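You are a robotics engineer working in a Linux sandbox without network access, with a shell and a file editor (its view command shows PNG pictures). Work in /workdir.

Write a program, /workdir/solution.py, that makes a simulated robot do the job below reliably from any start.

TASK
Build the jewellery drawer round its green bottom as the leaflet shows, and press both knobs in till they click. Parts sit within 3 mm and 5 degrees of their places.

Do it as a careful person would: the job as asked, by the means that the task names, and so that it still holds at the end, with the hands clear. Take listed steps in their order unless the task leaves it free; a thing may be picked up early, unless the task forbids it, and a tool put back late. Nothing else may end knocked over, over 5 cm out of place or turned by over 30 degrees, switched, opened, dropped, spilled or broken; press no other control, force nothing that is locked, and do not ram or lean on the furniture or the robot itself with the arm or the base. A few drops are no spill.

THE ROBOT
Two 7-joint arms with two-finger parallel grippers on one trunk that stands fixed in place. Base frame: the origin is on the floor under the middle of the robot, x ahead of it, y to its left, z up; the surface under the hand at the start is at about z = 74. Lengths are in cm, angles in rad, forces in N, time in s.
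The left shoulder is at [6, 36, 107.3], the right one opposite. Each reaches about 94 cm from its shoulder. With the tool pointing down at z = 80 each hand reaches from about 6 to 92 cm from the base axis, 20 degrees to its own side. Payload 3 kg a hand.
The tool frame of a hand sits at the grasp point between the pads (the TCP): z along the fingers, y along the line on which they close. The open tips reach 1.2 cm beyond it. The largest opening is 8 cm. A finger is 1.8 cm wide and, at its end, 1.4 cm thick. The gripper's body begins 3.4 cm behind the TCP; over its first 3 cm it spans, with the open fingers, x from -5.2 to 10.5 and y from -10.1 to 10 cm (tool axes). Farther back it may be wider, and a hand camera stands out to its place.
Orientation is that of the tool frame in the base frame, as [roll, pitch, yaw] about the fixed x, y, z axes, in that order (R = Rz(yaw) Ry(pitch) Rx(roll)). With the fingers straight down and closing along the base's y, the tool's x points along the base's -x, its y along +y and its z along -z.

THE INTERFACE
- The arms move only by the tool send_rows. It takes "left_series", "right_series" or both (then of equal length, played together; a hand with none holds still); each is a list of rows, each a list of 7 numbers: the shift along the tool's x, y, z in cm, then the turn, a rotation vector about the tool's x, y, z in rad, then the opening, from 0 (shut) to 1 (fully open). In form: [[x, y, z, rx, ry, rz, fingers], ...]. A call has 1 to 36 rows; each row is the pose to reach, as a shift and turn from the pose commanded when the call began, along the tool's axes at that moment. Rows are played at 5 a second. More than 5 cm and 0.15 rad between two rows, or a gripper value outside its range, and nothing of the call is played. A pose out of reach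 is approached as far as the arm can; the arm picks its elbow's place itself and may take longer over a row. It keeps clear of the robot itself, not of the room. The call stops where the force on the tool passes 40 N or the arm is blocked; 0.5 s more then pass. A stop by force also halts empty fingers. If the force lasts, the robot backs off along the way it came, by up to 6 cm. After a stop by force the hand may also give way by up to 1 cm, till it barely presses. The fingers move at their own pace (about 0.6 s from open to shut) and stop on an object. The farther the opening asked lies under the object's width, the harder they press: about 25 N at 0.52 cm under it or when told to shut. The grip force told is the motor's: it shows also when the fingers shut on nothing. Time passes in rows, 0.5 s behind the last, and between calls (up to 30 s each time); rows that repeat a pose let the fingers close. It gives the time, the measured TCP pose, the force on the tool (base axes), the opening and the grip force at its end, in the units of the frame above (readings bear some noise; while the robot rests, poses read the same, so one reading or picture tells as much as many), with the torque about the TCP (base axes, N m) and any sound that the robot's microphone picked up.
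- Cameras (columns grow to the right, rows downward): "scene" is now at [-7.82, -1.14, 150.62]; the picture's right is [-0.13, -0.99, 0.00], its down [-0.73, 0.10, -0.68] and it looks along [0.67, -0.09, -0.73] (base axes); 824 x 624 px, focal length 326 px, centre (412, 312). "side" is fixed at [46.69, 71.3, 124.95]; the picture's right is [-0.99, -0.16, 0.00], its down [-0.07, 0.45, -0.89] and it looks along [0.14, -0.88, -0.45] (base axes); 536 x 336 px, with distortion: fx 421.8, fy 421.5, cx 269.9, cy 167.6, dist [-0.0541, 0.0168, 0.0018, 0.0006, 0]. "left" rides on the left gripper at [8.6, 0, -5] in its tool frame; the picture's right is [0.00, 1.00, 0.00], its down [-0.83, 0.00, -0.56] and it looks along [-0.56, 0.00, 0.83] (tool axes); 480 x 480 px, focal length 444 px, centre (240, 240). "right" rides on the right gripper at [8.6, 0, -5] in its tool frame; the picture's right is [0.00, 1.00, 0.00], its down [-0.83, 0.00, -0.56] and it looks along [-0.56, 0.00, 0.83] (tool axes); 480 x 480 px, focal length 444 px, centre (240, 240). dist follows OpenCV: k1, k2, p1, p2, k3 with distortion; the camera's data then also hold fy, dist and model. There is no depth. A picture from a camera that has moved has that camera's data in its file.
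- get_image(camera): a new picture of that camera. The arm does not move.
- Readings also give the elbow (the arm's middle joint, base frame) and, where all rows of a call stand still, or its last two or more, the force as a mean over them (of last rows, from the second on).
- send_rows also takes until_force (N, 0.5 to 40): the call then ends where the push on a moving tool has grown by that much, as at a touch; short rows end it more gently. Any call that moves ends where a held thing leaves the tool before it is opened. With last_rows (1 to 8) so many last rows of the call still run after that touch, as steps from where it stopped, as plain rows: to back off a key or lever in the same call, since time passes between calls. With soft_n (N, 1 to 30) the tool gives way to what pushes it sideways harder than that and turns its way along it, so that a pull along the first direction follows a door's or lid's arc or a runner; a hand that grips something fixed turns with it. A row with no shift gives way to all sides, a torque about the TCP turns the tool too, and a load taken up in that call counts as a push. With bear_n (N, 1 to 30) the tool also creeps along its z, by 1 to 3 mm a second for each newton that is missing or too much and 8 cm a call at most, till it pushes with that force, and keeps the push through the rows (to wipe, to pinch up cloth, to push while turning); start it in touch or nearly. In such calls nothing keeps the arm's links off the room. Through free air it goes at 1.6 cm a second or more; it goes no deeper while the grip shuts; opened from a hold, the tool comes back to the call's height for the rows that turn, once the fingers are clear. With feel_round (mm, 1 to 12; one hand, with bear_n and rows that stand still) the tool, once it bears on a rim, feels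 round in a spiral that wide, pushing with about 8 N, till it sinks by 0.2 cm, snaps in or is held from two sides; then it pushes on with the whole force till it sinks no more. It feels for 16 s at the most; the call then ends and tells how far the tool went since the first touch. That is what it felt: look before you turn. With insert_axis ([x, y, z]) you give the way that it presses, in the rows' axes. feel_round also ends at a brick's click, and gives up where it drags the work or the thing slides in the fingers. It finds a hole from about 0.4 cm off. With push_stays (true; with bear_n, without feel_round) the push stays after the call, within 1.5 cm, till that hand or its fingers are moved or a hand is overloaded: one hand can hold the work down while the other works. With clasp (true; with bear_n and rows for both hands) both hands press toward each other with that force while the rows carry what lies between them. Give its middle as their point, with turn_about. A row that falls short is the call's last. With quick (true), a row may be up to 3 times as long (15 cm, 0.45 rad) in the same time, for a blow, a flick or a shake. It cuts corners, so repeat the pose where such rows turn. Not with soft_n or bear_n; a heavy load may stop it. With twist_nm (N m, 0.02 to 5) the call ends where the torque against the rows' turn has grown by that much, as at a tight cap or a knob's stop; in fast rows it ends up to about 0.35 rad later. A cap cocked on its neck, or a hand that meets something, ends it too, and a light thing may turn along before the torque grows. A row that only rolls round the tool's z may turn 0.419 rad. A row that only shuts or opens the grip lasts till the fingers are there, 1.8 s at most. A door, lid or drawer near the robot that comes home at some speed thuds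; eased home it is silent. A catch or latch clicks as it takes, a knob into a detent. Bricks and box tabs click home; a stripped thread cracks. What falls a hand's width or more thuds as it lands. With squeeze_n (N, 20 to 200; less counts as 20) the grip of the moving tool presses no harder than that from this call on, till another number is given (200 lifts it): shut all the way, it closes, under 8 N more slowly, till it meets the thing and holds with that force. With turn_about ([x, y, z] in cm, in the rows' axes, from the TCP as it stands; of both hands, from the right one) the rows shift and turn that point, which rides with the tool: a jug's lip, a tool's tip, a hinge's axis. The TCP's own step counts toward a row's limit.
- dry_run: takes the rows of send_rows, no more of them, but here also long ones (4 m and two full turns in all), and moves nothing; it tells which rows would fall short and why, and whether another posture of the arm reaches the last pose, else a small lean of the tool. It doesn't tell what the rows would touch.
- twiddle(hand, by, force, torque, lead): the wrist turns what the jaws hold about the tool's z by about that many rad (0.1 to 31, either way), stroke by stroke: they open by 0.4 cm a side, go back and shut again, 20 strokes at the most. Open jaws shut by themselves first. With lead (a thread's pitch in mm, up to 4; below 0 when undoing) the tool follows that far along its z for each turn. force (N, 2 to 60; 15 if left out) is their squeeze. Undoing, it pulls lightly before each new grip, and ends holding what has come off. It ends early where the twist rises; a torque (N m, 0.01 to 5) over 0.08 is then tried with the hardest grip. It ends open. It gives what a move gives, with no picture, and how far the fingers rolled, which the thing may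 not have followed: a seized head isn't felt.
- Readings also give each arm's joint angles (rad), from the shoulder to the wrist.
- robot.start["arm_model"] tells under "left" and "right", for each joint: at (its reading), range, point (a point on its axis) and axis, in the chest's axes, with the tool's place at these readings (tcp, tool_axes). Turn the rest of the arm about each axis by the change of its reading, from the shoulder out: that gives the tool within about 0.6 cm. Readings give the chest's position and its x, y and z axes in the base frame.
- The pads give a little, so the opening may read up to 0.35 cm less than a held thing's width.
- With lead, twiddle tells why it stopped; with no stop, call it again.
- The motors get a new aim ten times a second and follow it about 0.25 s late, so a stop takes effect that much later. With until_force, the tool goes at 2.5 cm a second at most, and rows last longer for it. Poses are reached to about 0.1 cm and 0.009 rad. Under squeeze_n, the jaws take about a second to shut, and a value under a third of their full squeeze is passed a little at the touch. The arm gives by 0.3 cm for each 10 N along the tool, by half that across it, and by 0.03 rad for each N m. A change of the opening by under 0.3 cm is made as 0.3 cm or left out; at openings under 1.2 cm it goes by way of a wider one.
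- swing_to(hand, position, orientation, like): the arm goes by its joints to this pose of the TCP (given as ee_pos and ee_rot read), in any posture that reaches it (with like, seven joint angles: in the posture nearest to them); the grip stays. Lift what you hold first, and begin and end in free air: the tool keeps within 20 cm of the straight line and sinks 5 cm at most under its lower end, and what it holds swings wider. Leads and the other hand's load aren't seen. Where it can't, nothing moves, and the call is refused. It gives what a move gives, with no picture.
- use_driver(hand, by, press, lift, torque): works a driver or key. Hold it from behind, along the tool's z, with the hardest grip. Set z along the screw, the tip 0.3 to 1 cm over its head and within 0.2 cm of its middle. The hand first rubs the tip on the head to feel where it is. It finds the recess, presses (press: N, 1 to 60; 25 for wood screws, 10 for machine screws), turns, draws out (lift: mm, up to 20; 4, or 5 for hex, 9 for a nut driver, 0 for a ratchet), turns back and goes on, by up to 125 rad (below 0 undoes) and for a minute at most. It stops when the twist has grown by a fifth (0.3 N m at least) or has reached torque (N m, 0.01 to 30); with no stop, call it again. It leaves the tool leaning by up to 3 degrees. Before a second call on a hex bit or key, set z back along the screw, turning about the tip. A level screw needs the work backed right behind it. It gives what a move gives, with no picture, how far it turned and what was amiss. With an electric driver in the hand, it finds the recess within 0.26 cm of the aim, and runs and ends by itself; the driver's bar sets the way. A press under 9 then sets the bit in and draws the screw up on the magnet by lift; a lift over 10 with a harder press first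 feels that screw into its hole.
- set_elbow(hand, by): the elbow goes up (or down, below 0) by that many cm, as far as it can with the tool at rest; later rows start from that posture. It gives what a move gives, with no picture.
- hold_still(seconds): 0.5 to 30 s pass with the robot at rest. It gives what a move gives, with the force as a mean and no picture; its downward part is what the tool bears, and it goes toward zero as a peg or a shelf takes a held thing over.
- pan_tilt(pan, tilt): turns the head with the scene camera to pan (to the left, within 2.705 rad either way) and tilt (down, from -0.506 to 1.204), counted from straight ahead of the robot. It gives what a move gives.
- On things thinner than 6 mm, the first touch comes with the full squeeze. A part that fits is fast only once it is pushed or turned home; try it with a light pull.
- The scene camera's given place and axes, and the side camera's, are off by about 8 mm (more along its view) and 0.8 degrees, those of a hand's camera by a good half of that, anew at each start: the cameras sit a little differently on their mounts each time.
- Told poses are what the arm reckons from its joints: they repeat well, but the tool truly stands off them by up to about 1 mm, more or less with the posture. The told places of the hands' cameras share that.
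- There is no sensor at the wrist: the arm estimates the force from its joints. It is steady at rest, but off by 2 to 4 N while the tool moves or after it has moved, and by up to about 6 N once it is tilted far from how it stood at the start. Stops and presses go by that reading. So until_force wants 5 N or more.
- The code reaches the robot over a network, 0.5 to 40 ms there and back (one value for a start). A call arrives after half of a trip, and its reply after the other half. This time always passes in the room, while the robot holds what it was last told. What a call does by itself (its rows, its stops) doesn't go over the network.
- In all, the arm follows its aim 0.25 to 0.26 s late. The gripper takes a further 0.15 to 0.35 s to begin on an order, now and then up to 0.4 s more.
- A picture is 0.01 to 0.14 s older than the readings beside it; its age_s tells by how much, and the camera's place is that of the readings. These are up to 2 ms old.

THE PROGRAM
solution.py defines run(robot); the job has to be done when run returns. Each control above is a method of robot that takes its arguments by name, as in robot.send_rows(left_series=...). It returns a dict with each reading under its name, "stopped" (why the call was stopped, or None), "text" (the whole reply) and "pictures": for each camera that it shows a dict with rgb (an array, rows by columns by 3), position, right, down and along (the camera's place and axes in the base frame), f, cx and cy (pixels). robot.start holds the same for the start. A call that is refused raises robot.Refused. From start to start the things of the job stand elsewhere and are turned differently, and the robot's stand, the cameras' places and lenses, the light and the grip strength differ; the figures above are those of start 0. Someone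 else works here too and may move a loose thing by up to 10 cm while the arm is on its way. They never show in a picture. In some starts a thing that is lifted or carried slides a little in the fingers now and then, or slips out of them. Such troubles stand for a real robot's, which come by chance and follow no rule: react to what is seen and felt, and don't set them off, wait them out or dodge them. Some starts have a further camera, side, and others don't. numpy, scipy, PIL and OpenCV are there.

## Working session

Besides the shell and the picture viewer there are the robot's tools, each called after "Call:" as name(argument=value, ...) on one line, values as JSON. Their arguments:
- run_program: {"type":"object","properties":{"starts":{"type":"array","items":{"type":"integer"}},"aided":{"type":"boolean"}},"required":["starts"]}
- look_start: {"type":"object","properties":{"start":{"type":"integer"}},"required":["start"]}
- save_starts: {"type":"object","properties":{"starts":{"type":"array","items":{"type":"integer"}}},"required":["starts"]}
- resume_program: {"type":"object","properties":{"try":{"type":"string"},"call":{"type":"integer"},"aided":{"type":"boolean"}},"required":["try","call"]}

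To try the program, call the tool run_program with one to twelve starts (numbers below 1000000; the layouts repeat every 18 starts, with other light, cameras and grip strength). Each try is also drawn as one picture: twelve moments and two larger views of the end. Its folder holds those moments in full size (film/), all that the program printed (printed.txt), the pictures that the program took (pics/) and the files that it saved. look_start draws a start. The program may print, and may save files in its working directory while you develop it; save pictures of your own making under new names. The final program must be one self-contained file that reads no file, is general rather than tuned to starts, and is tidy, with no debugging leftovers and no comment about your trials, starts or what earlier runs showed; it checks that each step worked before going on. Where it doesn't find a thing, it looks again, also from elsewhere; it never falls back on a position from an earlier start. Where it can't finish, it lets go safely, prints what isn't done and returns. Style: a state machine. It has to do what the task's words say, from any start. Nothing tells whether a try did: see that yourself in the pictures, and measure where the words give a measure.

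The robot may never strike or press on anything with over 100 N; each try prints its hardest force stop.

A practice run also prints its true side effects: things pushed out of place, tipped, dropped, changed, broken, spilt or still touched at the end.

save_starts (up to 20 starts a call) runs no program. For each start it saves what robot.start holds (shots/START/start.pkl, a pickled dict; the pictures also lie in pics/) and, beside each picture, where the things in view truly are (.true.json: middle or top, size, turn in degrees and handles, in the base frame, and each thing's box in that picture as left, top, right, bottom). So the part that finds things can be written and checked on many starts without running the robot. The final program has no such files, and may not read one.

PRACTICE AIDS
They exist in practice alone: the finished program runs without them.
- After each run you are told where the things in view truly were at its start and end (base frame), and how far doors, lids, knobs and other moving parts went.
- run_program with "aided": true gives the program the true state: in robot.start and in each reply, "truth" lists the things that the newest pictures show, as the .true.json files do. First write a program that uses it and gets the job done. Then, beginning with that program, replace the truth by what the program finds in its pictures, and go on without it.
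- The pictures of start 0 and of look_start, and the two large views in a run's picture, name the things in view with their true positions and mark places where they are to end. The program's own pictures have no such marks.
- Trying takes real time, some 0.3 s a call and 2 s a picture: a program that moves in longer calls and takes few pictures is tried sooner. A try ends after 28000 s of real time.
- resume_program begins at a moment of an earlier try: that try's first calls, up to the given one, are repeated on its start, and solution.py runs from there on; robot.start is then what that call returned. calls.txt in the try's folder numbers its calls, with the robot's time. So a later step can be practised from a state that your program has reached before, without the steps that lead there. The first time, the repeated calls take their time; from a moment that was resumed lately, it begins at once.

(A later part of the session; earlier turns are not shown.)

```bash
cd /workdir && cat dev/p3*.py; cat dev/hook.py; cat dev/build.py dev/sub.py
```

```text
# ------------------------------------------------------------------------------------------- arms

class Load:
    """A thing in the fingers. pose is its pose in the tool frame; seen is the same as pictures have it."""

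    def __init__(self, thing, grip, origin, view, scene):
        self.thing, self.grip, self.origin, self.width = thing, grip, origin, view.arm.gap
        self.size = thing.shape.size.max()
        off = inverse(view.tool) @ thing.pose @ grip.tool
        thing.pose = view.tool @ pose_of(off[:3, 3] * [1, 0, 1], turn_of(off) * Y) @ inverse(grip.tool)
        fit = Fit([thing], [view], freedom((0.08, 0.04, 0.05), (0.002, 0.003, 0.002), view.tool), scene)
        if thing.steady and grip.square:
            fit.ground()
        self.pose = self.first = self.seen = inverse(view.tool) @ thing.pose
        for _ in range(2):
            self.seen, fit = self.measure(view, scene, self.seen, 0.08, 0.08, 0.1 / self.size)
        self.support = fit.support

    def measure(self, view, scene, start, sideways, down, swing):
        """Fits the thing with the freedom that it has between the pads."""
        probe = Thing(self.thing.kind, view.tool @ start)
        spread = freedom((sideways, 0.015, down), (0.002, swing, 0.002), view.tool)
        fit = Fit([probe], [view], spread, [other for other in scene if other is not self.thing])
        return inverse(view.tool) @ probe.pose, fit

    def watch(self, view, scene):
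        """Follows the thing if it has slid or swung in the fingers; tells whether it has."""
        still = self.measure(view, scene, self.seen, 0.02, 0.02, 0.003)[1]
        options = [self.measure(view, scene, self.seen, *spread)
                   for spread in ((0.1, 0.3, 0.15 / self.size), (0.15, 0.15, 0.06), (0.4, 0.4, 0.05))]
        if max(fit.support for _, fit in options) < 0.6 * self.support:
            options += [self.measure(view, scene, spin(Y, swing) @ self.seen, 0.25, 0.25, 0.05)
                        for swing in (-0.6, -0.4, -0.2, 0.2, 0.4, 0.6)]
        seen, fit = max(options, key=lambda option: option[1].support * (option[1].weakest > 0.25))
        gain = fit.support - still.support
        if fit.weakest <= 0.25 or gain < (0.12 if fit.weakest - still.weakest < 0.22 else 0):
            return False
        slide = norm(carry(seen, self.thing.shape.corners) - carry(self.seen, self.thing.shape.corners)).max()
        print(f"the {self.thing.kind} has moved {slide:.2f} cm in the fingers")
        self.pose, self.seen = seen @ inverse(self.seen) @ self.pose, seen
        return True


class Arm:
    """One arm with its gripper and its camera."""

    FLANGE, WRIST_OFFSET, SPAN = 20.68, 8.8, 71.9
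    ROLL_RANGE = 2.65

    def __init__(self, robot, name):
        self.robot, self.name = robot, name
        self.side = 1 if name == "left" else -1
        self.shoulder = np.array([6.0, 36.0 * self.side, 107.3])
        self.rest = shift(52, 50 * self.side, 106) @ DOWN
        self.clicks, self.load = 0, None
        self.read(robot.start)
        self.aim, self.opening = self.pose, min(self.gap, 8.0)
        self.mount = inverse(self.pose) @ told_pose(robot.start["pictures"][name])
        self.correction = np.eye(4)
        self.mat = np.log([87, 116, 117])

    def read(self, reply):
        turn = Rotation.from_euler("xyz", reply[self.name + "_ee_rot"]).as_rotvec()
        self.pose = pose_of(reply[self.name + "_ee_pos"], turn)
        self.gap = reply[self.name + "_finger_gap"]
        self.stop = reply.get("stopped")
        self.clicks += bool(re.search("heard:.*(snap|click)", reply.get("text", "")))

    def look(self):
        return View(self.robot.get_image(camera=self.name)["pictures"][self.name], self)

    def hand(self):
        """The hand as an obstacle."""
        return Thing("hand", self.pose, Shape(make_fingers(self.gap) + PALM + WRIST))

    def aiming(self, target, distance, yaw=0.0, slant=0.0):
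        """The tool pose at which the camera looks at a point, slanting ahead from straight down."""
        camera = (pose_of(target) @ spin(Z, yaw) @ spin(Y, np.pi - slant) @ spin(Z, np.pi / 2)
                  @ shift(z=-distance))
        return camera @ inverse(self.mount)

    def bearings(self, pose):
        """The tool's turn about the vertical, unwound to suit the wrist; its lean; the wrist's roll."""
        rotation = Rotation.from_matrix((pose @ DOWN)[:3, :3])
        _, _, z, w = rotation.as_quat()
        wrist = carry(pose, [0, 0, -self.FLANGE]) - self.shoulder
        middle = np.arctan2(wrist[1], wrist[0]) - self.side * np.pi / 4
        roll = wrap(2 * np.arctan2(z, w) - middle)
        lean = (Rotation.from_rotvec(-(middle + roll) * Z) * rotation).as_rotvec()
        return middle + roll, lean, roll

    def slack(self, pose):
        """How far within the arm's reach a pose lies; below zero it is out of reach."""
        wrist = carry(inverse(pose), self.shoulder) + [0, 0, self.FLANGE]
        stretch = np.hypot(norm(wrist[:2]) - self.WRIST_OFFSET, wrist[2])
        roll = self.bearings(pose)[2]
        return min(self.SPAN - 1.2 - stretch, stretch - 26, 20 * (self.ROLL_RANGE - abs(roll)))

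    def between(self, start, goal, stride=4.0, turn=0.12):
        """Evenly spaced poses after start up to goal."""
        (yaw0, lean0, _), (yaw1, lean1, _) = self.bearings(start), self.bearings(goal)
        if apart(start, goal)[1] < 0.3:
            yaw1 = yaw0 + wrap(yaw1 - yaw0)
        way = goal[:3, 3] - start[:3, 3]
        angle = np.hypot(yaw1 - yaw0, norm(lean1 - lean0))
        count = int(np.ceil(max(norm(way) / stride, angle / turn, 1) - 1e-6))
        return [pose_of(start[:3, 3] + t * way, (yaw0 + t * (yaw1 - yaw0)) * Z)
                @ pose_of(turn=lean0 + t * (lean1 - lean0)) @ DOWN
                for t in np.arange(1, count + 1) / count]

    def rows(self, poses):
        """The rows that lead through poses, with the turns kept continuous past half a turn."""
        rows, last = [], np.zeros(3)
        for step in inverse(self.aim) @ poses:
            turn = turn_of(step)
            last = min(turn, turn - 2 * np.pi * unit(turn), key=lambda option: norm(option - last))
            rows.append([*step[:3, 3], *last, self.opening / 8])
        return {self.name + "_series": np.array(rows).tolist()}

    def reaches(self, other, *goals):
        """Whether the robot's dry run gets to the goals in turn, once the other arm is out of the way."""
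        away = [other.aim] if other.load else other.between(other.aim, other.rest, 25, 0.6)
        poses, keys = [self.aim] * len(away), set()
        for goal in goals:
            poses += self.between(poses[-1], goal, 25, 0.6)
            keys.add(len(poses))
        try:
            reply = self.robot.dry_run(**self.rows(poses), **other.rows(away + away[-1:] * (len(poses) - len(away))))
        except self.robot.Refused:
            return True
        short = re.search(self.name + r" hand would fall short: row ([\d, ]+)", reply["text"])
        return not short or not keys & set(map(int, re.findall(r"\d+", short[1])))

    def play(self, poses, **options):
        """Runs through the poses; tells whether the arm got to the last without a stop."""
        for first in range(0, len(poses), 36):
            chunk = poses[first:first + 36]
            reply = self.robot.send_rows(**self.rows(chunk), **options)
            self.read(reply)
            short = "out of reach" in reply["text"]
            self.aim = self.pose if self.stop or short else chunk[-1]
            if self.load and (self.gap < 0.5 * self.load.width or "left the tool" in (self.stop or "")):
                load, self.load = self.load, None
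                load.thing.pose = self.pose @ load.pose
                raise Lost(load.thing, "has slipped out of the fingers")
            distance, angle = apart(self.pose, chunk[-1])
            if self.stop or (short and (distance > 0.3 or angle > 0.03)):
                return False
        return True

    def move(self, *goals, stride=4.0, dwell=1, **options):
        poses, start = [], self.aim
        for goal in goals:
            poses += self.between(start, goal, stride, min(0.12, 0.05 * stride + 0.01))
            start = goal
        return self.play(poses + [start] * dwell, **options)

    def go(self, *goals, **options):
        """A move through free air, which must not be cut short."""
        if not self.move(*goals, **options):
            raise Trouble(f"the {self.name} arm did not get there: {self.stop or 'out of reach'}")

    def feel(self, goal, force=7, stride=0.2):
        """A slow move that ends at a touch; tells whether there was one."""
        return not self.move(goal, stride=stride, until_force=force)

    def trim(self):
        """Lets the next move make up for half of the present error, other than in height."""
        error = self.pose @ inverse(self.aim)
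        step = np.r_[(self.pose[:3, 3] - self.aim[:3, 3]) * [1, 1, 0], turn_of(error)]
        self.aim = nudged(self.aim, 0.55 * step, self.aim[:3, 3])

    def settle(self, goal, points, within=0.045):
        """Goes to a pose and corrects till the points (tool frame) are level with their places."""
        self.go(goal, stride=0.6)
        for _ in range(4):
            if norm((carry(self.pose, points) - carry(goal, points))[:, :2]).max() < within:
                break
            self.trim()
            self.go(goal)

    def grip(self, opening, **options):
        self.load, self.opening = None, float(np.clip(opening, 0, 8))
        self.play([self.aim] * 6, **options)


def told_pose(picture):
    axes = np.array([picture["right"], picture["down"], picture["along"]]).T
    return pose_of(picture["position"], Rotation.from_matrix(axes).as_rotvec())

# ---- dev hook
import pickle, base64, time as _time, re as _re, traceback, builtins
np.set_printoptions(precision=3, suppress=True, linewidth=170)
class Logged:
    def __init__(s, r): s.r = r; s.start = r.start; s.Refused = r.Refused; s.n = RESUME['n'] if RESUME else 0; s.truth = {}; s.clock = 0
    def __getattr__(s, name):
        f = getattr(s.r, name)
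        def call(**k):
            try: out = f(**k)
            except s.Refused as e: LOG.write('  REFUSED %s %s\n' % (name, e)); raise
            s.n += 1; s.clock = out.get('clock', s.clock)
            if name == 'get_image': s.truth = out.get('truth') or []
            elif name == 'dry_run':
                if 'short' in out['text']: LOG.write('  #%d dry %s\n' % (s.n, out['text'][:200].replace('\n', ' ')))
            else:
                h = 'left' if 'left_series' in k or k.get('hand') == 'left' else 'right'
                rows = k.get(h + '_series', []); q = out.get(h + '_joint angles', [0] * 7)
                snd = ' '.join(l[:90] for l in out['text'].split('\n') if _re.search('heard|out of reach', l))
                LOG.write('  #%d t%.0f %s n%d %s p%s F%s gap%.2f %s %s%s\n' % (s.n, s.clock, h[0], len(rows), ' '.join('%s=%s' % (a[:5], b) for a, b in k.items() if 'series' not in a),
                    np.round(out.get(h + '_ee_pos', 0), 2), np.round(out.get(h + '_ft_force', 0), 0), out.get(h + '_finger_gap', 0), _re.sub(r' \(\w+ hand\)', '', (out['stopped'] or '').replace('the force on the tool changed by as much as was asked', 'TOUCH').split('; the commanded')[0]), snd, ' FLIP %s' % q if abs(q[2]) > 1.1 else '')); LOG.flush()
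            return out
        return call
LOG = open('log.txt', 'w'); ROB = [None]
def print(*a):
    t = '[%d t%.0f] ' % (ROB[0].n, ROB[0].clock) + ' '.join(map(str, a)); LOG.write(t + '\n')
    if _re.search('Not done|is built', t): builtins.print(t)
_fit = Fit.__init__; FITS = []; STATE = ['']
def _dump_things(ts): return [(t.kind, t.pose, [h.corners for h in t.shape.solids] if t.kind in ('rack', 'hand') else None, t.steady) for t in ts]
def _load_things(ds): return [Thing(k, p, None if c is None else Shape([Hull(h) for h in c]), st) for k, p, c, st in ds]
_view = View.__init__
def _v(s, picture, arm):
    _view(s, picture, arm); s.n = ROB[0].n
    VIEWS[s.n] = dict(tool=s.tool, told=s.told, gap=arm.gap, hand=arm.name, f=s.focal, cx=picture['cx'], cy=picture['cy'], truth=ROB[0].truth, correction=arm.correction, mat=arm.mat, state=STATE[0])
    cv2.imwrite('v%04d.jpg' % s.n, s.rgb[..., ::-1], [cv2.IMWRITE_JPEG_QUALITY, 98, cv2.IMWRITE_JPEG_SAMPLING_FACTOR, cv2.IMWRITE_JPEG_SAMPLING_FACTOR_444])
View.__init__ = _v; VIEWS = {}
def _f(s, things, views, spread, scene=()):
    _fit(s, things, views, spread, scene)
    if STATE[0] in ('survey', 'search'): return
    d = s.step
    LOG.write('  fit%d %s %s sup %.2f/%.2f n %d %s %s\n' % (len(FITS), things[0].kind if len(things) < 2 else len(things), [v.n for v in views][:3], s.support, s.weakest, s.count, d[:3].round(2), d[3:].round(3)))
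    FITS.append(dict(things=_dump_things(things), start=s.start, views=[v.n for v in views], spread=spread, loads=[_dump_things([v.load]) if v.load is not v.fingers else None for v in views],
                     scene=_dump_things([t for t in scene if t not in things]), state=STATE[0]))
Fit.__init__ = _f
def snapshot(J, state):
    return pickle.loads(pickle.dumps(dict(n=ROB[0].n, state=state, fixed=_dump_things(J.fixed), loose=_dump_things(J.loose), built=dict(zip(J.built, _dump_things(J.built.values()))), mat=J.mat.corners,
                missing=[J.loose.index(t) if t in J.loose else -1 for t in J.missing], pending=[p.value for p in J.pending],
                plain={k: v for k, v in vars(J).items() if k in ('site', 'clicked', 'approved', 'proud', 'overviews')},
                arms=[{k: v for k, v in vars(a).items() if k not in ('robot', 'load')} for a in J.arms])))
def restore(robot, d):
    J = Job.__new__(Job); A = Arm.__init__
    Arm.__init__ = lambda s, r, n: None
    J.__init__(robot); Arm.__init__ = A
    for a, v in zip(J.arms, d['arms']): vars(a).update(v); a.robot = robot; a.load = None
    J.fixed, J.loose = _load_things(d['fixed']), _load_things(d['loose']); J.built = dict(zip(d['built'], _load_things(d['built'].values())))
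    J.mat = Hull(d['mat']); vars(J).update(d['plain']); J.missing = [J.loose[i] if i >= 0 else J.bottom for i in d['missing']]; J.pending = [State(p) for p in d['pending']]
    return J
HOOKS = []
def run(robot):
    robot = ROB[0] = Logged(robot); SN = {}
    J = restore(robot, RESUME) if RESUME else Job(robot)
    def wrap_state(name):
        f = getattr(Job, name)
        def g(s):
            STATE[0] = name; m = J.move
            LOG.write('== %s #%d %s\n' % (name, robot.n, (m.thing.kind, m.arm.name, m.seat.step and m.seat.step.name, 'lean %.2f' % np.arccos(-m.grip.on(m.thing)[2, 2].clip(-1, 1)), 'width %.1f open %.1f' % (m.grip.width, m.grip.opening), '' if m.grip.square else 'skew') if name == 'pick' else ''))
            if name in ('plan', 'search', 'check') and not J.holder:
                SN[robot.n] = snapshot(J, name)
                if STOP and name == 'plan' and J.step and J.step.name == STOP: return State.DONE
            try:
                for h in HOOKS:
                    r = h(J, name)
                    if r: return r
                return f(s)
            except Trouble: raise
            except Exception: print(traceback.format_exc()); raise
        setattr(Job, name, g)
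    for st in State:
        if st is not State.DONE: wrap_state(st.value)
    try: J.run(State(RESUME['state']) if RESUME else State.SURVEY)
    finally:
        pickle.dump(dict(views=VIEWS, fits=FITS, snaps=SN), open('debug.pkl', 'wb')); print('calls', robot.n, 'cpu %.0f' % _time.process_time()); LOG.close()
#!/usr/bin/env python3
# build.py [final] [stop=NAME] [resume=RUNDIR:CALL]
import sys,glob,pickle,base64
src=''.join(open(f).read() for f in sorted(glob.glob('/workdir/dev/p[0-9]_*.py')))
a=dict(x.split('=') if '=' in x else (x,1) for x in sys.argv[1:])
if 'final' in a: src=''.join(l for l in src.splitlines(True) if not l.rstrip().endswith('# DEV'))
else:
    r='None'
    if 'resume' in a:
        d,n=a['resume'].split(':');S=pickle.load(open(glob.glob(f'/workdir/runs/{d}*/debug.pkl')[0],'rb'))['snaps'];r=S[int(n)]
        r="__import__('pickle').loads(__import__('base64').b64decode(%r))"%base64.b64encode(pickle.dumps(r))
    src+='\nRESUME=%s\nSTOP=%r\n'%(r,a.get('stop'))+open('/workdir/dev/hook.py').read()
    if 'extra' in a: src+=open(a['extra']).read()
compile(src,'s','exec');open('/workdir/solution.py','w').write(src);print(len(src.split('\n')),'lines')
def sub(f,*pairs):
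    f='/workdir/dev/'+{'0':'p0_math','1':'p1_shapes','2':'p2_vision','3':'p3_arm','4':'p4_plan','5':'p5_job'}.get(str(f),f)+'.py';p=open(f).read()
    for a,b in zip(pairs[::2],pairs[1::2]):
        assert p.count(a)==1,(f,a,p.count(a))
        p=p.replace(a,b)
    open(f,'w').write(p)
```

```bash
cd /workdir && cat dev/p4*.py
```

```text
# ------------------------------------------------------------------------------------ the leaflet

@dataclass
class Step:
    """One part's place in the drawer: u runs along the face, v from front to back.

    mates name the parts that guide it, each with a point (u, v) and the ways in which it guides.
    entry is the height over its seat at which the part first meets another, release the height at
    which the fingers have to let go, dodge a shift that keeps it off a wall on the way in, and
    outward the way that takes it off the bottom's rim. hold picks one of the kind's grips.
    """
    name: str
    kind: str
    place: tuple
    mates: list
    entry: float
    release: float = 0.0
    dodge: tuple = (0, 0)
    hold: int = 0
    outward: tuple = (0, 0)


def leaflet_steps():
    sides = (("left", -1), ("right", 1))

    def walls(u, v, left, right, front, back):
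        return ([(name, u, v + d, "u") for name in (left, right) for d in (-2, 2)]
                + [(name, u + d, v, "v") for name in (front, back) for d in (-2, 2)])

    mates = [("bottom", u, -6, "uv") for u in (-9, 9)]
    steps = [Step("face", "face", (0, -6.7, 0), mates, 1.0, dodge=(0, -0.25), outward=(0, -1))]
    for (name, s), guide in zip(sides, ("face", "left side")):
        mates = [("face", 9.8 * s, -6.3, "uv"), (guide, 9.8 * s, 6.4, "u"), ("bottom", 9.8 * s, 6.4, "u")]
        steps.append(Step(f"{name} side", f"{name} side", (9.8 * s, 0.7, 0), mates, 5.0,
                          dodge=(0, 0.12), outward=(s, 0)))
    mates = [(f"{name} side", 9.6 * s, 6.4, "uv") for name, s in sides]
    steps.append(Step("end", "end", (0, 6.4, 0), mates, 5.0, outward=(0, 1)))
    mates = [(f"{name} side", 9.5 * s, 0, "uv") for name, s in sides]
    steps.append(Step("long divider", "long divider", (0, 0, 0.5), mates, 4.5))
    for name, s in sides:
        mates = [("face", 3.2 * s, -6, "uv"), ("end", 3.2 * s, 6, "uv"), ("long divider", 3.2 * s, 0, "u")]
        steps.append(Step(f"{name} divider", "short divider", (3.2 * s, 0, 0.5), mates, 4.5))
    for name, v, front, back, release, dodge, hold in (
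            ("back roll", -1.25, "long divider", "long divider", 1.35, (0.2, 0), 0),
            ("middle roll", -3.1, "back roll", "face", 1.55, (0.2, 0), 0),
            ("front roll", -4.95, "face", "face", 2.45, (0.2, 0.2), 1)):
        mates = walls(-6.4, v, "left side", "left divider", front, back)
        steps.append(Step(name, "roll", (-6.4, v, 0.5), mates, 4.5, release, dodge, hold))
    mates = walls(6.4, -3.1, "right divider", "right side", "face", "long divider")
    steps.append(Step("pillow", "pillow", (6.4, -3.1, 0.5), mates, 4.5, 0.9, (-0.2, 0.2)))
    for name, s, wall in (("front", -1, "face"), ("back", 1, "end")):
        mates = walls(0, 3.1 * s, "left divider", "right divider", wall, "long divider")
        steps.append(Step(f"{name} cover", "cover", (0, 3.1 * s, 2.4), mates, 2.6, 0.38, (0, -0.2 * s)))
    for name, s in (("front", -1), ("back", 1)):
        mates = [(f"{name} cover", u, 3.1 * s, "uv") for u in (-2, 2)]
        steps.append(Step(f"{name} knob", "knob", (0, 3.1 * s, 2.8), mates, 0.6))
    for name, s in sides:
        mates = [("face", 5.8 * s + d, -7.3, "uv") for d in (-2, 2)]
        steps.append(Step(f"{name} pull", "pull", (5.8 * s, -8.0, 0.8), mates, 4.2, 1.2, (0, -0.1)))
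    return steps


STEPS = leaflet_steps()
PLACES = {"bottom": np.eye(4), **{step.name: shift(*step.place) for step in STEPS}}

KIT = [  # what looks alike, how many there are, how it rests
    (["leaflet"], 1, STANDING), (["bottom"], 1, STANDING), (["face"], 1, STANDING), (["end"], 1, RACKED),
    (["left side", "right side"], 2, RACKED), (["long divider"], 1, RACKED), (["short divider"], 2, RACKED),
    (["pillow"], 1, STANDING), (["roll"], 3, STANDING), (["cover"], 2, STANDING), (["stand"], 1, STANDING),
    (["pull"], 2, STANDING), (["knob"], 2, LYING)]
RACKS = [(["end"], 1.5), (["long divider"], 1.1), (["left side", "right side", "short divider"], 1.2)]
DRAWER = Shape([box(10.3, (-6, 8), (0, 5)), box(11.3, (-7.5, -5.9), (0, 5)), box(6.6, (-9, -7), (0, 5))])
DRAWER_POINTS = wire(DRAWER.solids, 0.7)


def rack_under(things, height):
    """The rack in which some things stand side by side."""
    frame = level(things[0].pose)
    frame[2, 3] = TABLE
    corners = carry(inverse(frame), np.vstack([thing.corners for thing in things]))
    (x0, y0, _), (x1, y1, _) = corners.min(0) - 0.9, corners.max(0) + 0.9
    return Thing("rack", frame, Shape([box((x0, x1), (y0, y1), (0, height))]))


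def drawer_frame(name, thing, near):
    """The drawer's frame as one built-in part has it, of the like ones the nearest to a given frame."""
    count = LIKE_TURNED.get(thing.kind, 1)
    turn = yaw_of(near) - yaw_of(thing.pose)
    turn = turn if thing.kind == "knob" else np.rint(turn * count / (2 * np.pi)) * 2 * np.pi / count
    return level(thing.pose @ spin(Z, turn)) @ inverse(PLACES[name])


def guided_pose(step, built):
    """The pose at which a part best meets its mates as they now stand."""
    frame = built["bottom"].pose
    rows, offsets = list(0.01 * np.eye(3)), [0.0] * 3
    for name, u, v, ways in step.mates:
        moved = carry(inverse(frame) @ drawer_frame(name, built[name], frame), [u, v, 0]) - [u, v, 0]
        for axis, row in enumerate(([1, 0, -v], [0, 1, u])):
            if "uv"[axis] in ways:
                rows.append(row)
                offsets.append(moved[axis])
    du, dv, turn = np.linalg.lstsq(np.array(rows), np.array(offsets), rcond=None)[0]
    return level(frame) @ shift(du, dv) @ spin(Z, turn) @ PLACES[step.name]


# ------------------------------------------------------------------------------------------ grips

LEANS = (0, -0.15, 0.15, -0.3, 0.3, -0.45, 0.45, 0.6)
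ALONG_X, ALONG_Y = -np.pi / 2, 0.0
HOLDS = {  # where the fingertips go, the way they close, the width between them
    "face": [((0, 0, 3.2), ALONG_Y, 1.6)],
    "left side": [((0, -2.0, 3.2), ALONG_X, 1.0)],
    "right side": [((0, -2.0, 3.2), ALONG_X, 1.0)],
    "end": [((0, 0, 3.2), ALONG_Y, 1.0)],
    "long divider": [((0, 0, 1.15), ALONG_Y, 0.6)],
    "short divider": [((0, 1.6, 1.15), ALONG_X, 0.6)],
    "roll": [((0, 0, 1.35), ALONG_Y, 1.8), ((0, 0, 2.2), ALONG_X, 5.7)],
    "pillow": [((0, 0, 2.3), ALONG_X, 2.6)],
    "cover": [((0, 0, 0.5), ALONG_X, 6.6)],
    "knob": [((0, 0, 0.95), ALONG_Y, 1.3)],
    "pull": [((0, 0, 3.15), ALONG_Y, 2.0)],
}
PAD = np.mgrid[-0.7:0.71:0.14, 0:1, -0.5:1.11:0.1].reshape(3, -1).T


@dataclass(eq=False)
class Grip:
    """The tool's pose in a thing's frame, and the landing at which the thing can be let go on the table.

    Fingers that come with a skew turn the thing as they shut; leeway is how much of that it will follow.
    """
    tool: np.ndarray
    width: float
    cost: float = 0.0
    leeway: float = 0.0
    skew: np.ndarray = None
    landing: np.ndarray = None
    opening: float = 8.0

    @property
    def square(self):
        return self.skew is None

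    def on(self, thing):
        """The tool's pose as the fingers begin to shut."""
        return thing.pose @ (self.tool if self.square else self.tool @ self.skew)


def upright_grips(kind, hold):
    """The grips with which a part goes into the drawer: from above, straight or leaning."""
    tips, across, width = HOLDS[kind][hold]
    count = LIKE_TURNED.get(kind, 1)
    turns = [(2 * np.pi * k / count, 0) for k in range(count)] + [(0, np.pi)] * (count == 1)
    for (turn, flip), lean in itertools.product(turns, LEANS):
        tool = (spin(Z, turn) @ pose_of(tips + 0.6 * abs(np.sin(lean)) * Z) @ spin(Z, across + flip)
                @ spin(Y, lean) @ DOWN @ shift(z=-1.2))
        tail_hidden = kind.endswith("side") and tool[1, 0] > 0
        yield Grip(tool, width, 4 * abs(lean) + 1.5 * tail_hidden)


def knob_grips(leans):
    """Grips across the head of a lying knob; a lean above zero lifts the camera's side."""
    for lean in leans:
        tool = spin(Z, 0.0 if lean >= 0 else np.pi) @ spin(Y, lean) @ DOWN
        tips = carry(tool, [(x, 0, z) for x in (-1, 1) for x, z in ((0.65 * x, 1.15), (0.9 * x, 0.85))])
        tool = shift(-0.825 - tips[:, 0].min(), 0, TABLE + 0.13 - tips[:, 2].min()) @ tool
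        yield Grip(inverse(LYING) @ tool, 1.3)


def pinch(shape, tool):
    """The grip that the pads get on a shape near a tool pose, or None if they would not hold it."""
    enter, leave = np.array([solid.span(carry(tool, PAD), tool[:3, 1]) for solid in shape.solids]).transpose(1, 0, 2)
    near, far = np.where(leave > enter, enter, np.inf).min(0), np.where(leave > enter, leave, -np.inf).max(0)
    touching = np.sum((near < near.min() + 0.1) & (far > far.max() - 0.1))
    if touching < 8 or not 0.4 < far.max() - near.min() < 7:
        return None
    return Grip(tool @ shift(y=(far.max() + near.min()) / 2), far.max() - near.min(), 20 / touching)


def square_grips(thing):
    """Grips from above across a thing's axes, however it lies: deep or shallow, straight or leaning."""
    shape, up = thing.shape, thing.pose[2, :3]
    axes = [unit(np.cross(up, Z)), Z] if thing.kind == "knob" and abs(up[2]) < 0.9 else [X, Y, Z]
    for across in (sign * axis for axis in axes for sign in (1, -1) if abs(axis @ up) < 0.7):
        down = unit((up @ across) * across - up)
        frame = pose_of(shape.centroid)
        frame[:3, :3] = np.c_[np.cross(across, down), across, down]
        corners = carry(inverse(frame), shape.corners)
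        half, top, foot = abs(corners[:, 0]).max(), corners[:, 2].min(), corners[:, 2].max()
        offsets = np.r_[0, half - 1, 1 - half] if half > 1.7 else [0]
        offsets = np.r_[offsets, [x for x in (-7, -4.6, -2.5, 2.5, 4.6, 7) if abs(x) < half - 1.5]]
        deep = min(foot - 0.15, top + 2.0)
        depths = [deep, top + 0.8] if deep > top + 1.3 else [deep]
        for x, depth, lean in itertools.product(offsets, depths, (0, -0.25, 0.25, -0.5, 0.5, -0.7, 0.7, -0.82, 0.82)):
            grip = pinch(shape, frame @ shift(x, 0, depth - 0.6 * abs(np.sin(lean))) @ spin(Y, lean) @ shift(z=-1.2))
            if grip:
                yield replace(grip, cost=grip.cost + 3 * abs(lean) + 0.3 * abs(x) + (depth < deep),
                              leeway=np.arctan2(half - abs(x) - 0.4, grip.width / 2) * (shape.size.max() < 10))


def with_skews(thing, grips):
    """The grips, and such as meet the thing turned or tipped a little against them."""
    for grip in grips:
        tool = thing.pose @ grip.tool
        turns = [turn for turn in (-0.5, -0.25, 0.25, 0.5) if abs(turn) < grip.leeway]
        slope = np.arcsin(tool[2, 1])
        tips = {-0.2, -0.1, 0, 0.1, 0.2} if abs(slope) < 0.1 else {0, slope / 2, slope}
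        for turn, tip in itertools.product([0] + turns, tips):
            step = np.r_[abs(tip) * grip.width / 2 * Z, turn * Z + tip * unit(tool[:3, 0] * [1, 1, 0])]
            skew = inverse(tool) @ nudged(tool, step, carry(tool, [0, 0, 1.2])) if turn or tip else None
            yield replace(grip, cost=grip.cost + 16 * abs(turn) + 25 * abs(tip), skew=skew)


def free_opening(thing, grip, scene):
    """The best opening with which the hand gets to a grip and up again, or None."""
    tool = grip.on(thing)
    way = [tool, tool @ shift(z=-2), tool @ shift(z=-4.5), tool @ shift(z=-9), shift(z=2.5) @ tool]
    for margin in (0.7, 0.45, 0.27) if grip.square else (1.2, 0.7):
        opening = min(grip.width + 2 * margin, 8)
        if (all(hand_room(pose, opening, scene) >= 0 for pose in way)
                and hand_room(tool, opening - 0.3, [thing]) >= 0):
            return opening
    return None


# --------------------------------------------------------------------------------------- planning

@dataclass
class Seat:
    """Where a carried thing goes. If it has anchors, they are looked at again on the way there.

    rests is how the thing turns once it is let go; an offer is a place in the air, for the other hand.
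    """
    locate: callable
    anchors: list = ()
    entry: float = 2.0
    release: float = 0.0
    dodge: tuple = (0, 0, 0)
    step: Step = None
    rests: np.ndarray = field(default_factory=lambda: np.eye(4))
    cost: float = 0.0
    offer: bool = False


@dataclass
class Move:
    thing: Thing
    arm: Arm
    grip: Grip
    seat: Seat
    attempt: int = 0
    views: list = None


def plan_moves(thing, grips, seats, arms, scene):
    """The ways to take a thing to one of the seats, the best first; the first arm is preferred."""
    places = [(seat, shift(z=seat.release) @ seat.locate()) for seat in seats]
    options = []
    for arm, grip in itertools.product(arms, list(grips)):
        pick = grip.on(thing)
        first = min(arm.slack(pick), arm.slack(pick @ shift(z=-9)))
        cost = grip.cost + 0.15 * max(3 - first, 0) + 0.2 * (arm is not arms[0]) + failure_cost(thing, arm, grip)
        for seat, place in places if first > 0 else ():
            second = arm.slack(place @ grip.tool)
            if second > 0:
                swing = abs(arm.bearings(pick)[0] - arm.bearings(place @ grip.tool)[0])
                options.append((cost + seat.cost + 0.2 * max(4 - second, 0) + 0.1 * swing, arm, grip, seat, place))
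    openings = {}
    for _, arm, grip, seat, place in sorted(options, key=lambda option: option[0]):
        if grip not in openings:
            openings[grip] = grip.opening if arm.load else free_opening(thing, grip, scene)
        if openings[grip] and all(hand_room(shift(z=up) @ place @ grip.tool, grip.width, scene) >= -0.12
                                  for up in (0, 2)):
            yield Move(thing, arm, replace(grip, opening=openings[grip]), seat)


def usable(thing, grips, arms, scene):
    """The best few of the grips that are in reach and have room."""
    grips = sorted(grips, key=lambda grip: grip.cost + min(failure_cost(thing, arm, grip) for arm in arms))
    near = (grip for grip in grips
            if any(min(arm.slack(grip.on(thing)), arm.slack(grip.on(thing) @ shift(z=-9))) > 0 for arm in arms))
    return itertools.islice((grip for grip in near if arms[0].load or free_opening(thing, grip, scene)), 6)


def failure_cost(thing, arm, grip):
    """What speaks against a grip because ones like it have failed."""
    return sum(1 + (arm is other) for other, failed in thing.failures
               if np.dot(apart(grip.tool, failed.tool), (1, 2)) < 0.8)


def landing(shape, grip, stance):
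    """The least askew pose on the table at which the hand has room and from which a shape falls into a stance."""
    axis = np.cross((stance @ grip.tool)[:3, 2], -Z)
    limit = 0.7 * tipping(shape, stance, unit(np.cross(axis, Z))) if norm(axis) > 0.1 else 0.0
    for askew in np.arange(0, min(limit, 0.55) + 1e-6, 0.06):
        pose = on_table(shape, spin(unit(axis), askew) @ stance)
        if hand_room(pose @ grip.tool, grip.width + 0.5, []) >= -0.03:
            return pose
    return None


def free_spots(near, mat, scene, arms):
    """Spots on the mat with room round them and in easy reach, each with a cost; the best first."""
    spots = np.mgrid[36:84:3.0, -48:48:3.0, TABLE:TABLE + 1].reshape(3, -1).T
    spare = np.min([thing.distance(spots + 0.3 * Z) for thing in scene], axis=0)
    nearest = np.min([norm(spots[:, :2] - arm.shoulder[:2]) for arm in arms], axis=0)
    costs = 0.15 * norm(spots - near) - np.minimum(spare, 8) + 0.5 * np.maximum(abs(nearest - 54) - 10, 0)
    costs[(mat.distance(spots) > -3.5) | (spare < 3)] = np.inf
    return [(costs[k], spots[k]) for k in costs.argsort()[:40] if costs[k] < np.inf]


def swept(start, goal):
    """Points along the rim of the bottom on its way from one pose to another."""
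    turn, way = wrap(yaw_of(goal) - yaw_of(start)), goal[:3, 3] - start[:3, 3]
    skin = SHAPES["bottom"].skin
    return np.vstack([carry(nudged(start, t * np.r_[way, turn * Z], start[:3, 3]), skin[::2])
                      for t in np.linspace(0, 1, 3 + int(norm(way) / 3 + abs(turn) * 5))])


def off_site(pose, site):
    """How far the points of the bottom lie from their places at a site, as a mean."""
    return np.hypot(norm(site[:2, 3] - pose[:2, 3]), GYRATION * wrap(yaw_of(site) - yaw_of(pose)))


def in_the_way(things, start, site):
    """The things that lie on the bottom, on its way to a site or too near to the drawer there."""
    way, drawer, bottom = swept(start, site), Thing("drawer", site, DRAWER), Thing("bottom", shift(z=0.4) @ start)
    found = []
    for thing in things:
        margin = 2.4 if thing.corners[:, 2].max() > TABLE + 3 else 0.8
        if ((off_site(start, site) > 0.7 and room(way, [thing]) < 0.5) or room(thing.skin, [bottom]) < 0
                or (thing.kind != "face" and room(thing.skin, [drawer]) < margin)):
            found.append(thing)
    return found


def plan_site(bottom, loose, fixed, arms):
    """Where to build: near the bottom, in reach of both hands, with room for them all round."""
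    leaflet = next(thing for thing in fixed if thing.kind == "leaflet")
    start = bottom.pose
    askew = wrap(-np.pi / 2 - yaw_of(start))
    turns = {0.0, askew, *np.linspace(0, askew, 1 + int(abs(askew) / 0.2))}
    hands = [shift(0, 6.4, 4.4) @ DOWN] + [shift(u, -1, 4.4) @ spin(Z, np.pi / 2) @ DOWN for u in (-9.8, 9.8)]
    options = []
    for dx, dy, turn in itertools.product(np.arange(-18, 11), np.arange(-18, 22), turns):
        site = nudged(start, np.r_[dx, dy, 0, turn * Z], start[:3, 3])
        cost = (np.hypot(dx, dy) + 8 * abs(turn)) * 0.3 + 1.5 * bool(dx or dy or turn)
        cost += 12 * max(abs(askew - turn) - 0.3, 0)
        for arm in arms:
            far = norm(carry(site, [(u, v, 0) for u in (-8, 8) for v in (-3, 2)])[:, :2] - arm.shoulder[:2]).max()
            cost += 0.4 * max(far - 76, 0) + 0.8 * max(far - 80, 0)
        options.append((cost, site))
    best, least, snug = None, np.inf, min(room(bottom.skin, fixed), 0.3) - 0.05
    for cost, site in sorted(options, key=lambda option: option[0]):
        if cost > least:
            break
        if (room(carry(site, DRAWER_POINTS), fixed) > 1.2 and room(swept(start, site), fixed) > snug
                and min(hand_room(site @ hand, 2, [leaflet]) for hand in hands) > 1.2):
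            cost += sum(6 if thing.kind == "face" else 2.5 for thing in in_the_way(loose, start, site))
            if cost < least:
                best, least = site, cost
    if best is None:
        raise Trouble("there is no room to build the drawer")
    return best


def plan_strokes(bottom, site, scene):
    """Strokes that draw the bottom toward a site, the best first: a point on it, its way, the new pose."""
    options = []
    for u, v, most in itertools.product((-7, 0, 7), (-3.5, 0, 3.5), (1, 2, 4, 10)):
        spot, pose = np.array([u, v, 0.5]), bottom.pose
        way = (carry(site, spot) - carry(pose, spot)) * [1, 1, 0]
        way = unit(way) * min(norm(way), most)
        for _ in range(4):
            lever = pose[:3, :2] @ spot[:2]
            turn = np.cross(lever, way / 4) / (lever @ lever + GYRATION ** 2)
            pose = nudged(pose, np.r_[way / 4, turn], carry(pose, spot))
        if apart(pose, bottom.pose)[1] < 0.35:
            options.append((off_site(pose, site), carry(bottom.pose, spot), way, pose))
    snug = min(room(bottom.skin, scene), 0.3) - 0.05
    for rest, point, way, pose in sorted(options, key=lambda option: option[0]):
        if rest < off_site(bottom.pose, site) - 0.05 and room(swept(bottom.pose, pose), scene) > snug:
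            yield point, way, pose


def plan_touch(points, opening, way, heading, arms, scene):
    """An arm and a tool pose that put the fingertips on one of the points and take them some way on, or None."""
    options = []
    for arm, point, turn, lean in itertools.product(arms, points, np.arange(12) * np.pi / 6, (0, -0.2, -0.4, 0.3)):
        tool = pose_of(point + 0.65 * abs(lean) * Z) @ spin(Z, heading + turn) @ spin(Y, lean) @ DOWN @ shift(z=-1.2)
        if min(arm.slack(tool), arm.slack(pose_of(way) @ tool)) > 0.5:
            swing = abs(arm.bearings(tool)[0] - arm.bearings(arm.aim)[0])
            options.append((0.2 * swing + 8 * abs(lean) + 3 * norm(point - points[0]) + (arm is not arms[0]), arm, tool))
    for _, arm, tool in sorted(options, key=lambda option: option[0]):
        if all(hand_room(pose_of(np.multiply(way, t) + 0.2 * Z) @ tool, opening, scene) >= 0 for t in (0, 0.5, 1)):
            return arm, tool
    return None


def plan_route(arm, goal, opening, scene):
    """Waypoints to a goal: up, over everything and down."""
    start, hang = arm.aim, 3.0
    if arm.load:
        load = carry(arm.load.pose, arm.load.thing.shape.skin)
        hang = max(1.5, *(pose[2, 3] - carry(pose, load)[:, 2].min() for pose in (start, goal)))
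    best, most = None, -np.inf
    for extra, back in ((0, 0), (0, 6), (5, 0), (5, 12), (14, 8), (24, 0)):
        height = TABLE + 6.8 + hang + extra
        ends = [shift(z=max(height - pose[2, 3], 0)) @ pose for pose in (start, goal)]
        route = [ends[0], *[shift(x=-back) @ end for end in ends if back], ends[1], goal]
        poses = [pose for a, b in zip(route[:-2], route[1:-1]) for pose in arm.between(a, b, 3, 0.2)]
        spare = min(min(hand_room(pose, opening, scene), arm.slack(pose) + 1.8,
                        room(carry(pose, load), scene) if arm.load else 4) for pose in poses)
        if spare > most:
            best, most = route, spare
        if spare > 0.8:
            break
    if most < -0.3:
        raise Trouble(f"the {arm.name} hand finds no free way")
    return best


def vantages(arm, other, target, distance, scene):
    """Poses from which the hand's camera sees a point steeply from above, well apart from each other."""
    heading = arm.bearings(arm.aim)[0]
    options, eyes = [], []
    for turn, slant in itertools.product(np.arange(-5, 6) * np.pi / 6, (0.05, 0.2, 0.35, 0.5, 0.65, 0.8)):
        pose = arm.aiming(target, distance, heading + turn, slant)
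        if arm.slack(pose) > 1:
            options.append((slant + 0.2 * abs(arm.bearings(pose)[0] - heading), pose))
    for _, pose in sorted(options, key=lambda option: option[0]):
        eye = (pose @ arm.mount)[:2, 3]
        if (all(abs(eye - earlier).min() > 0.2 * distance for earlier in eyes)
                and hand_room(pose, 8, scene) > 1.5 and arm.reaches(other, pose)):
            eyes.append(eye)
            yield pose
```

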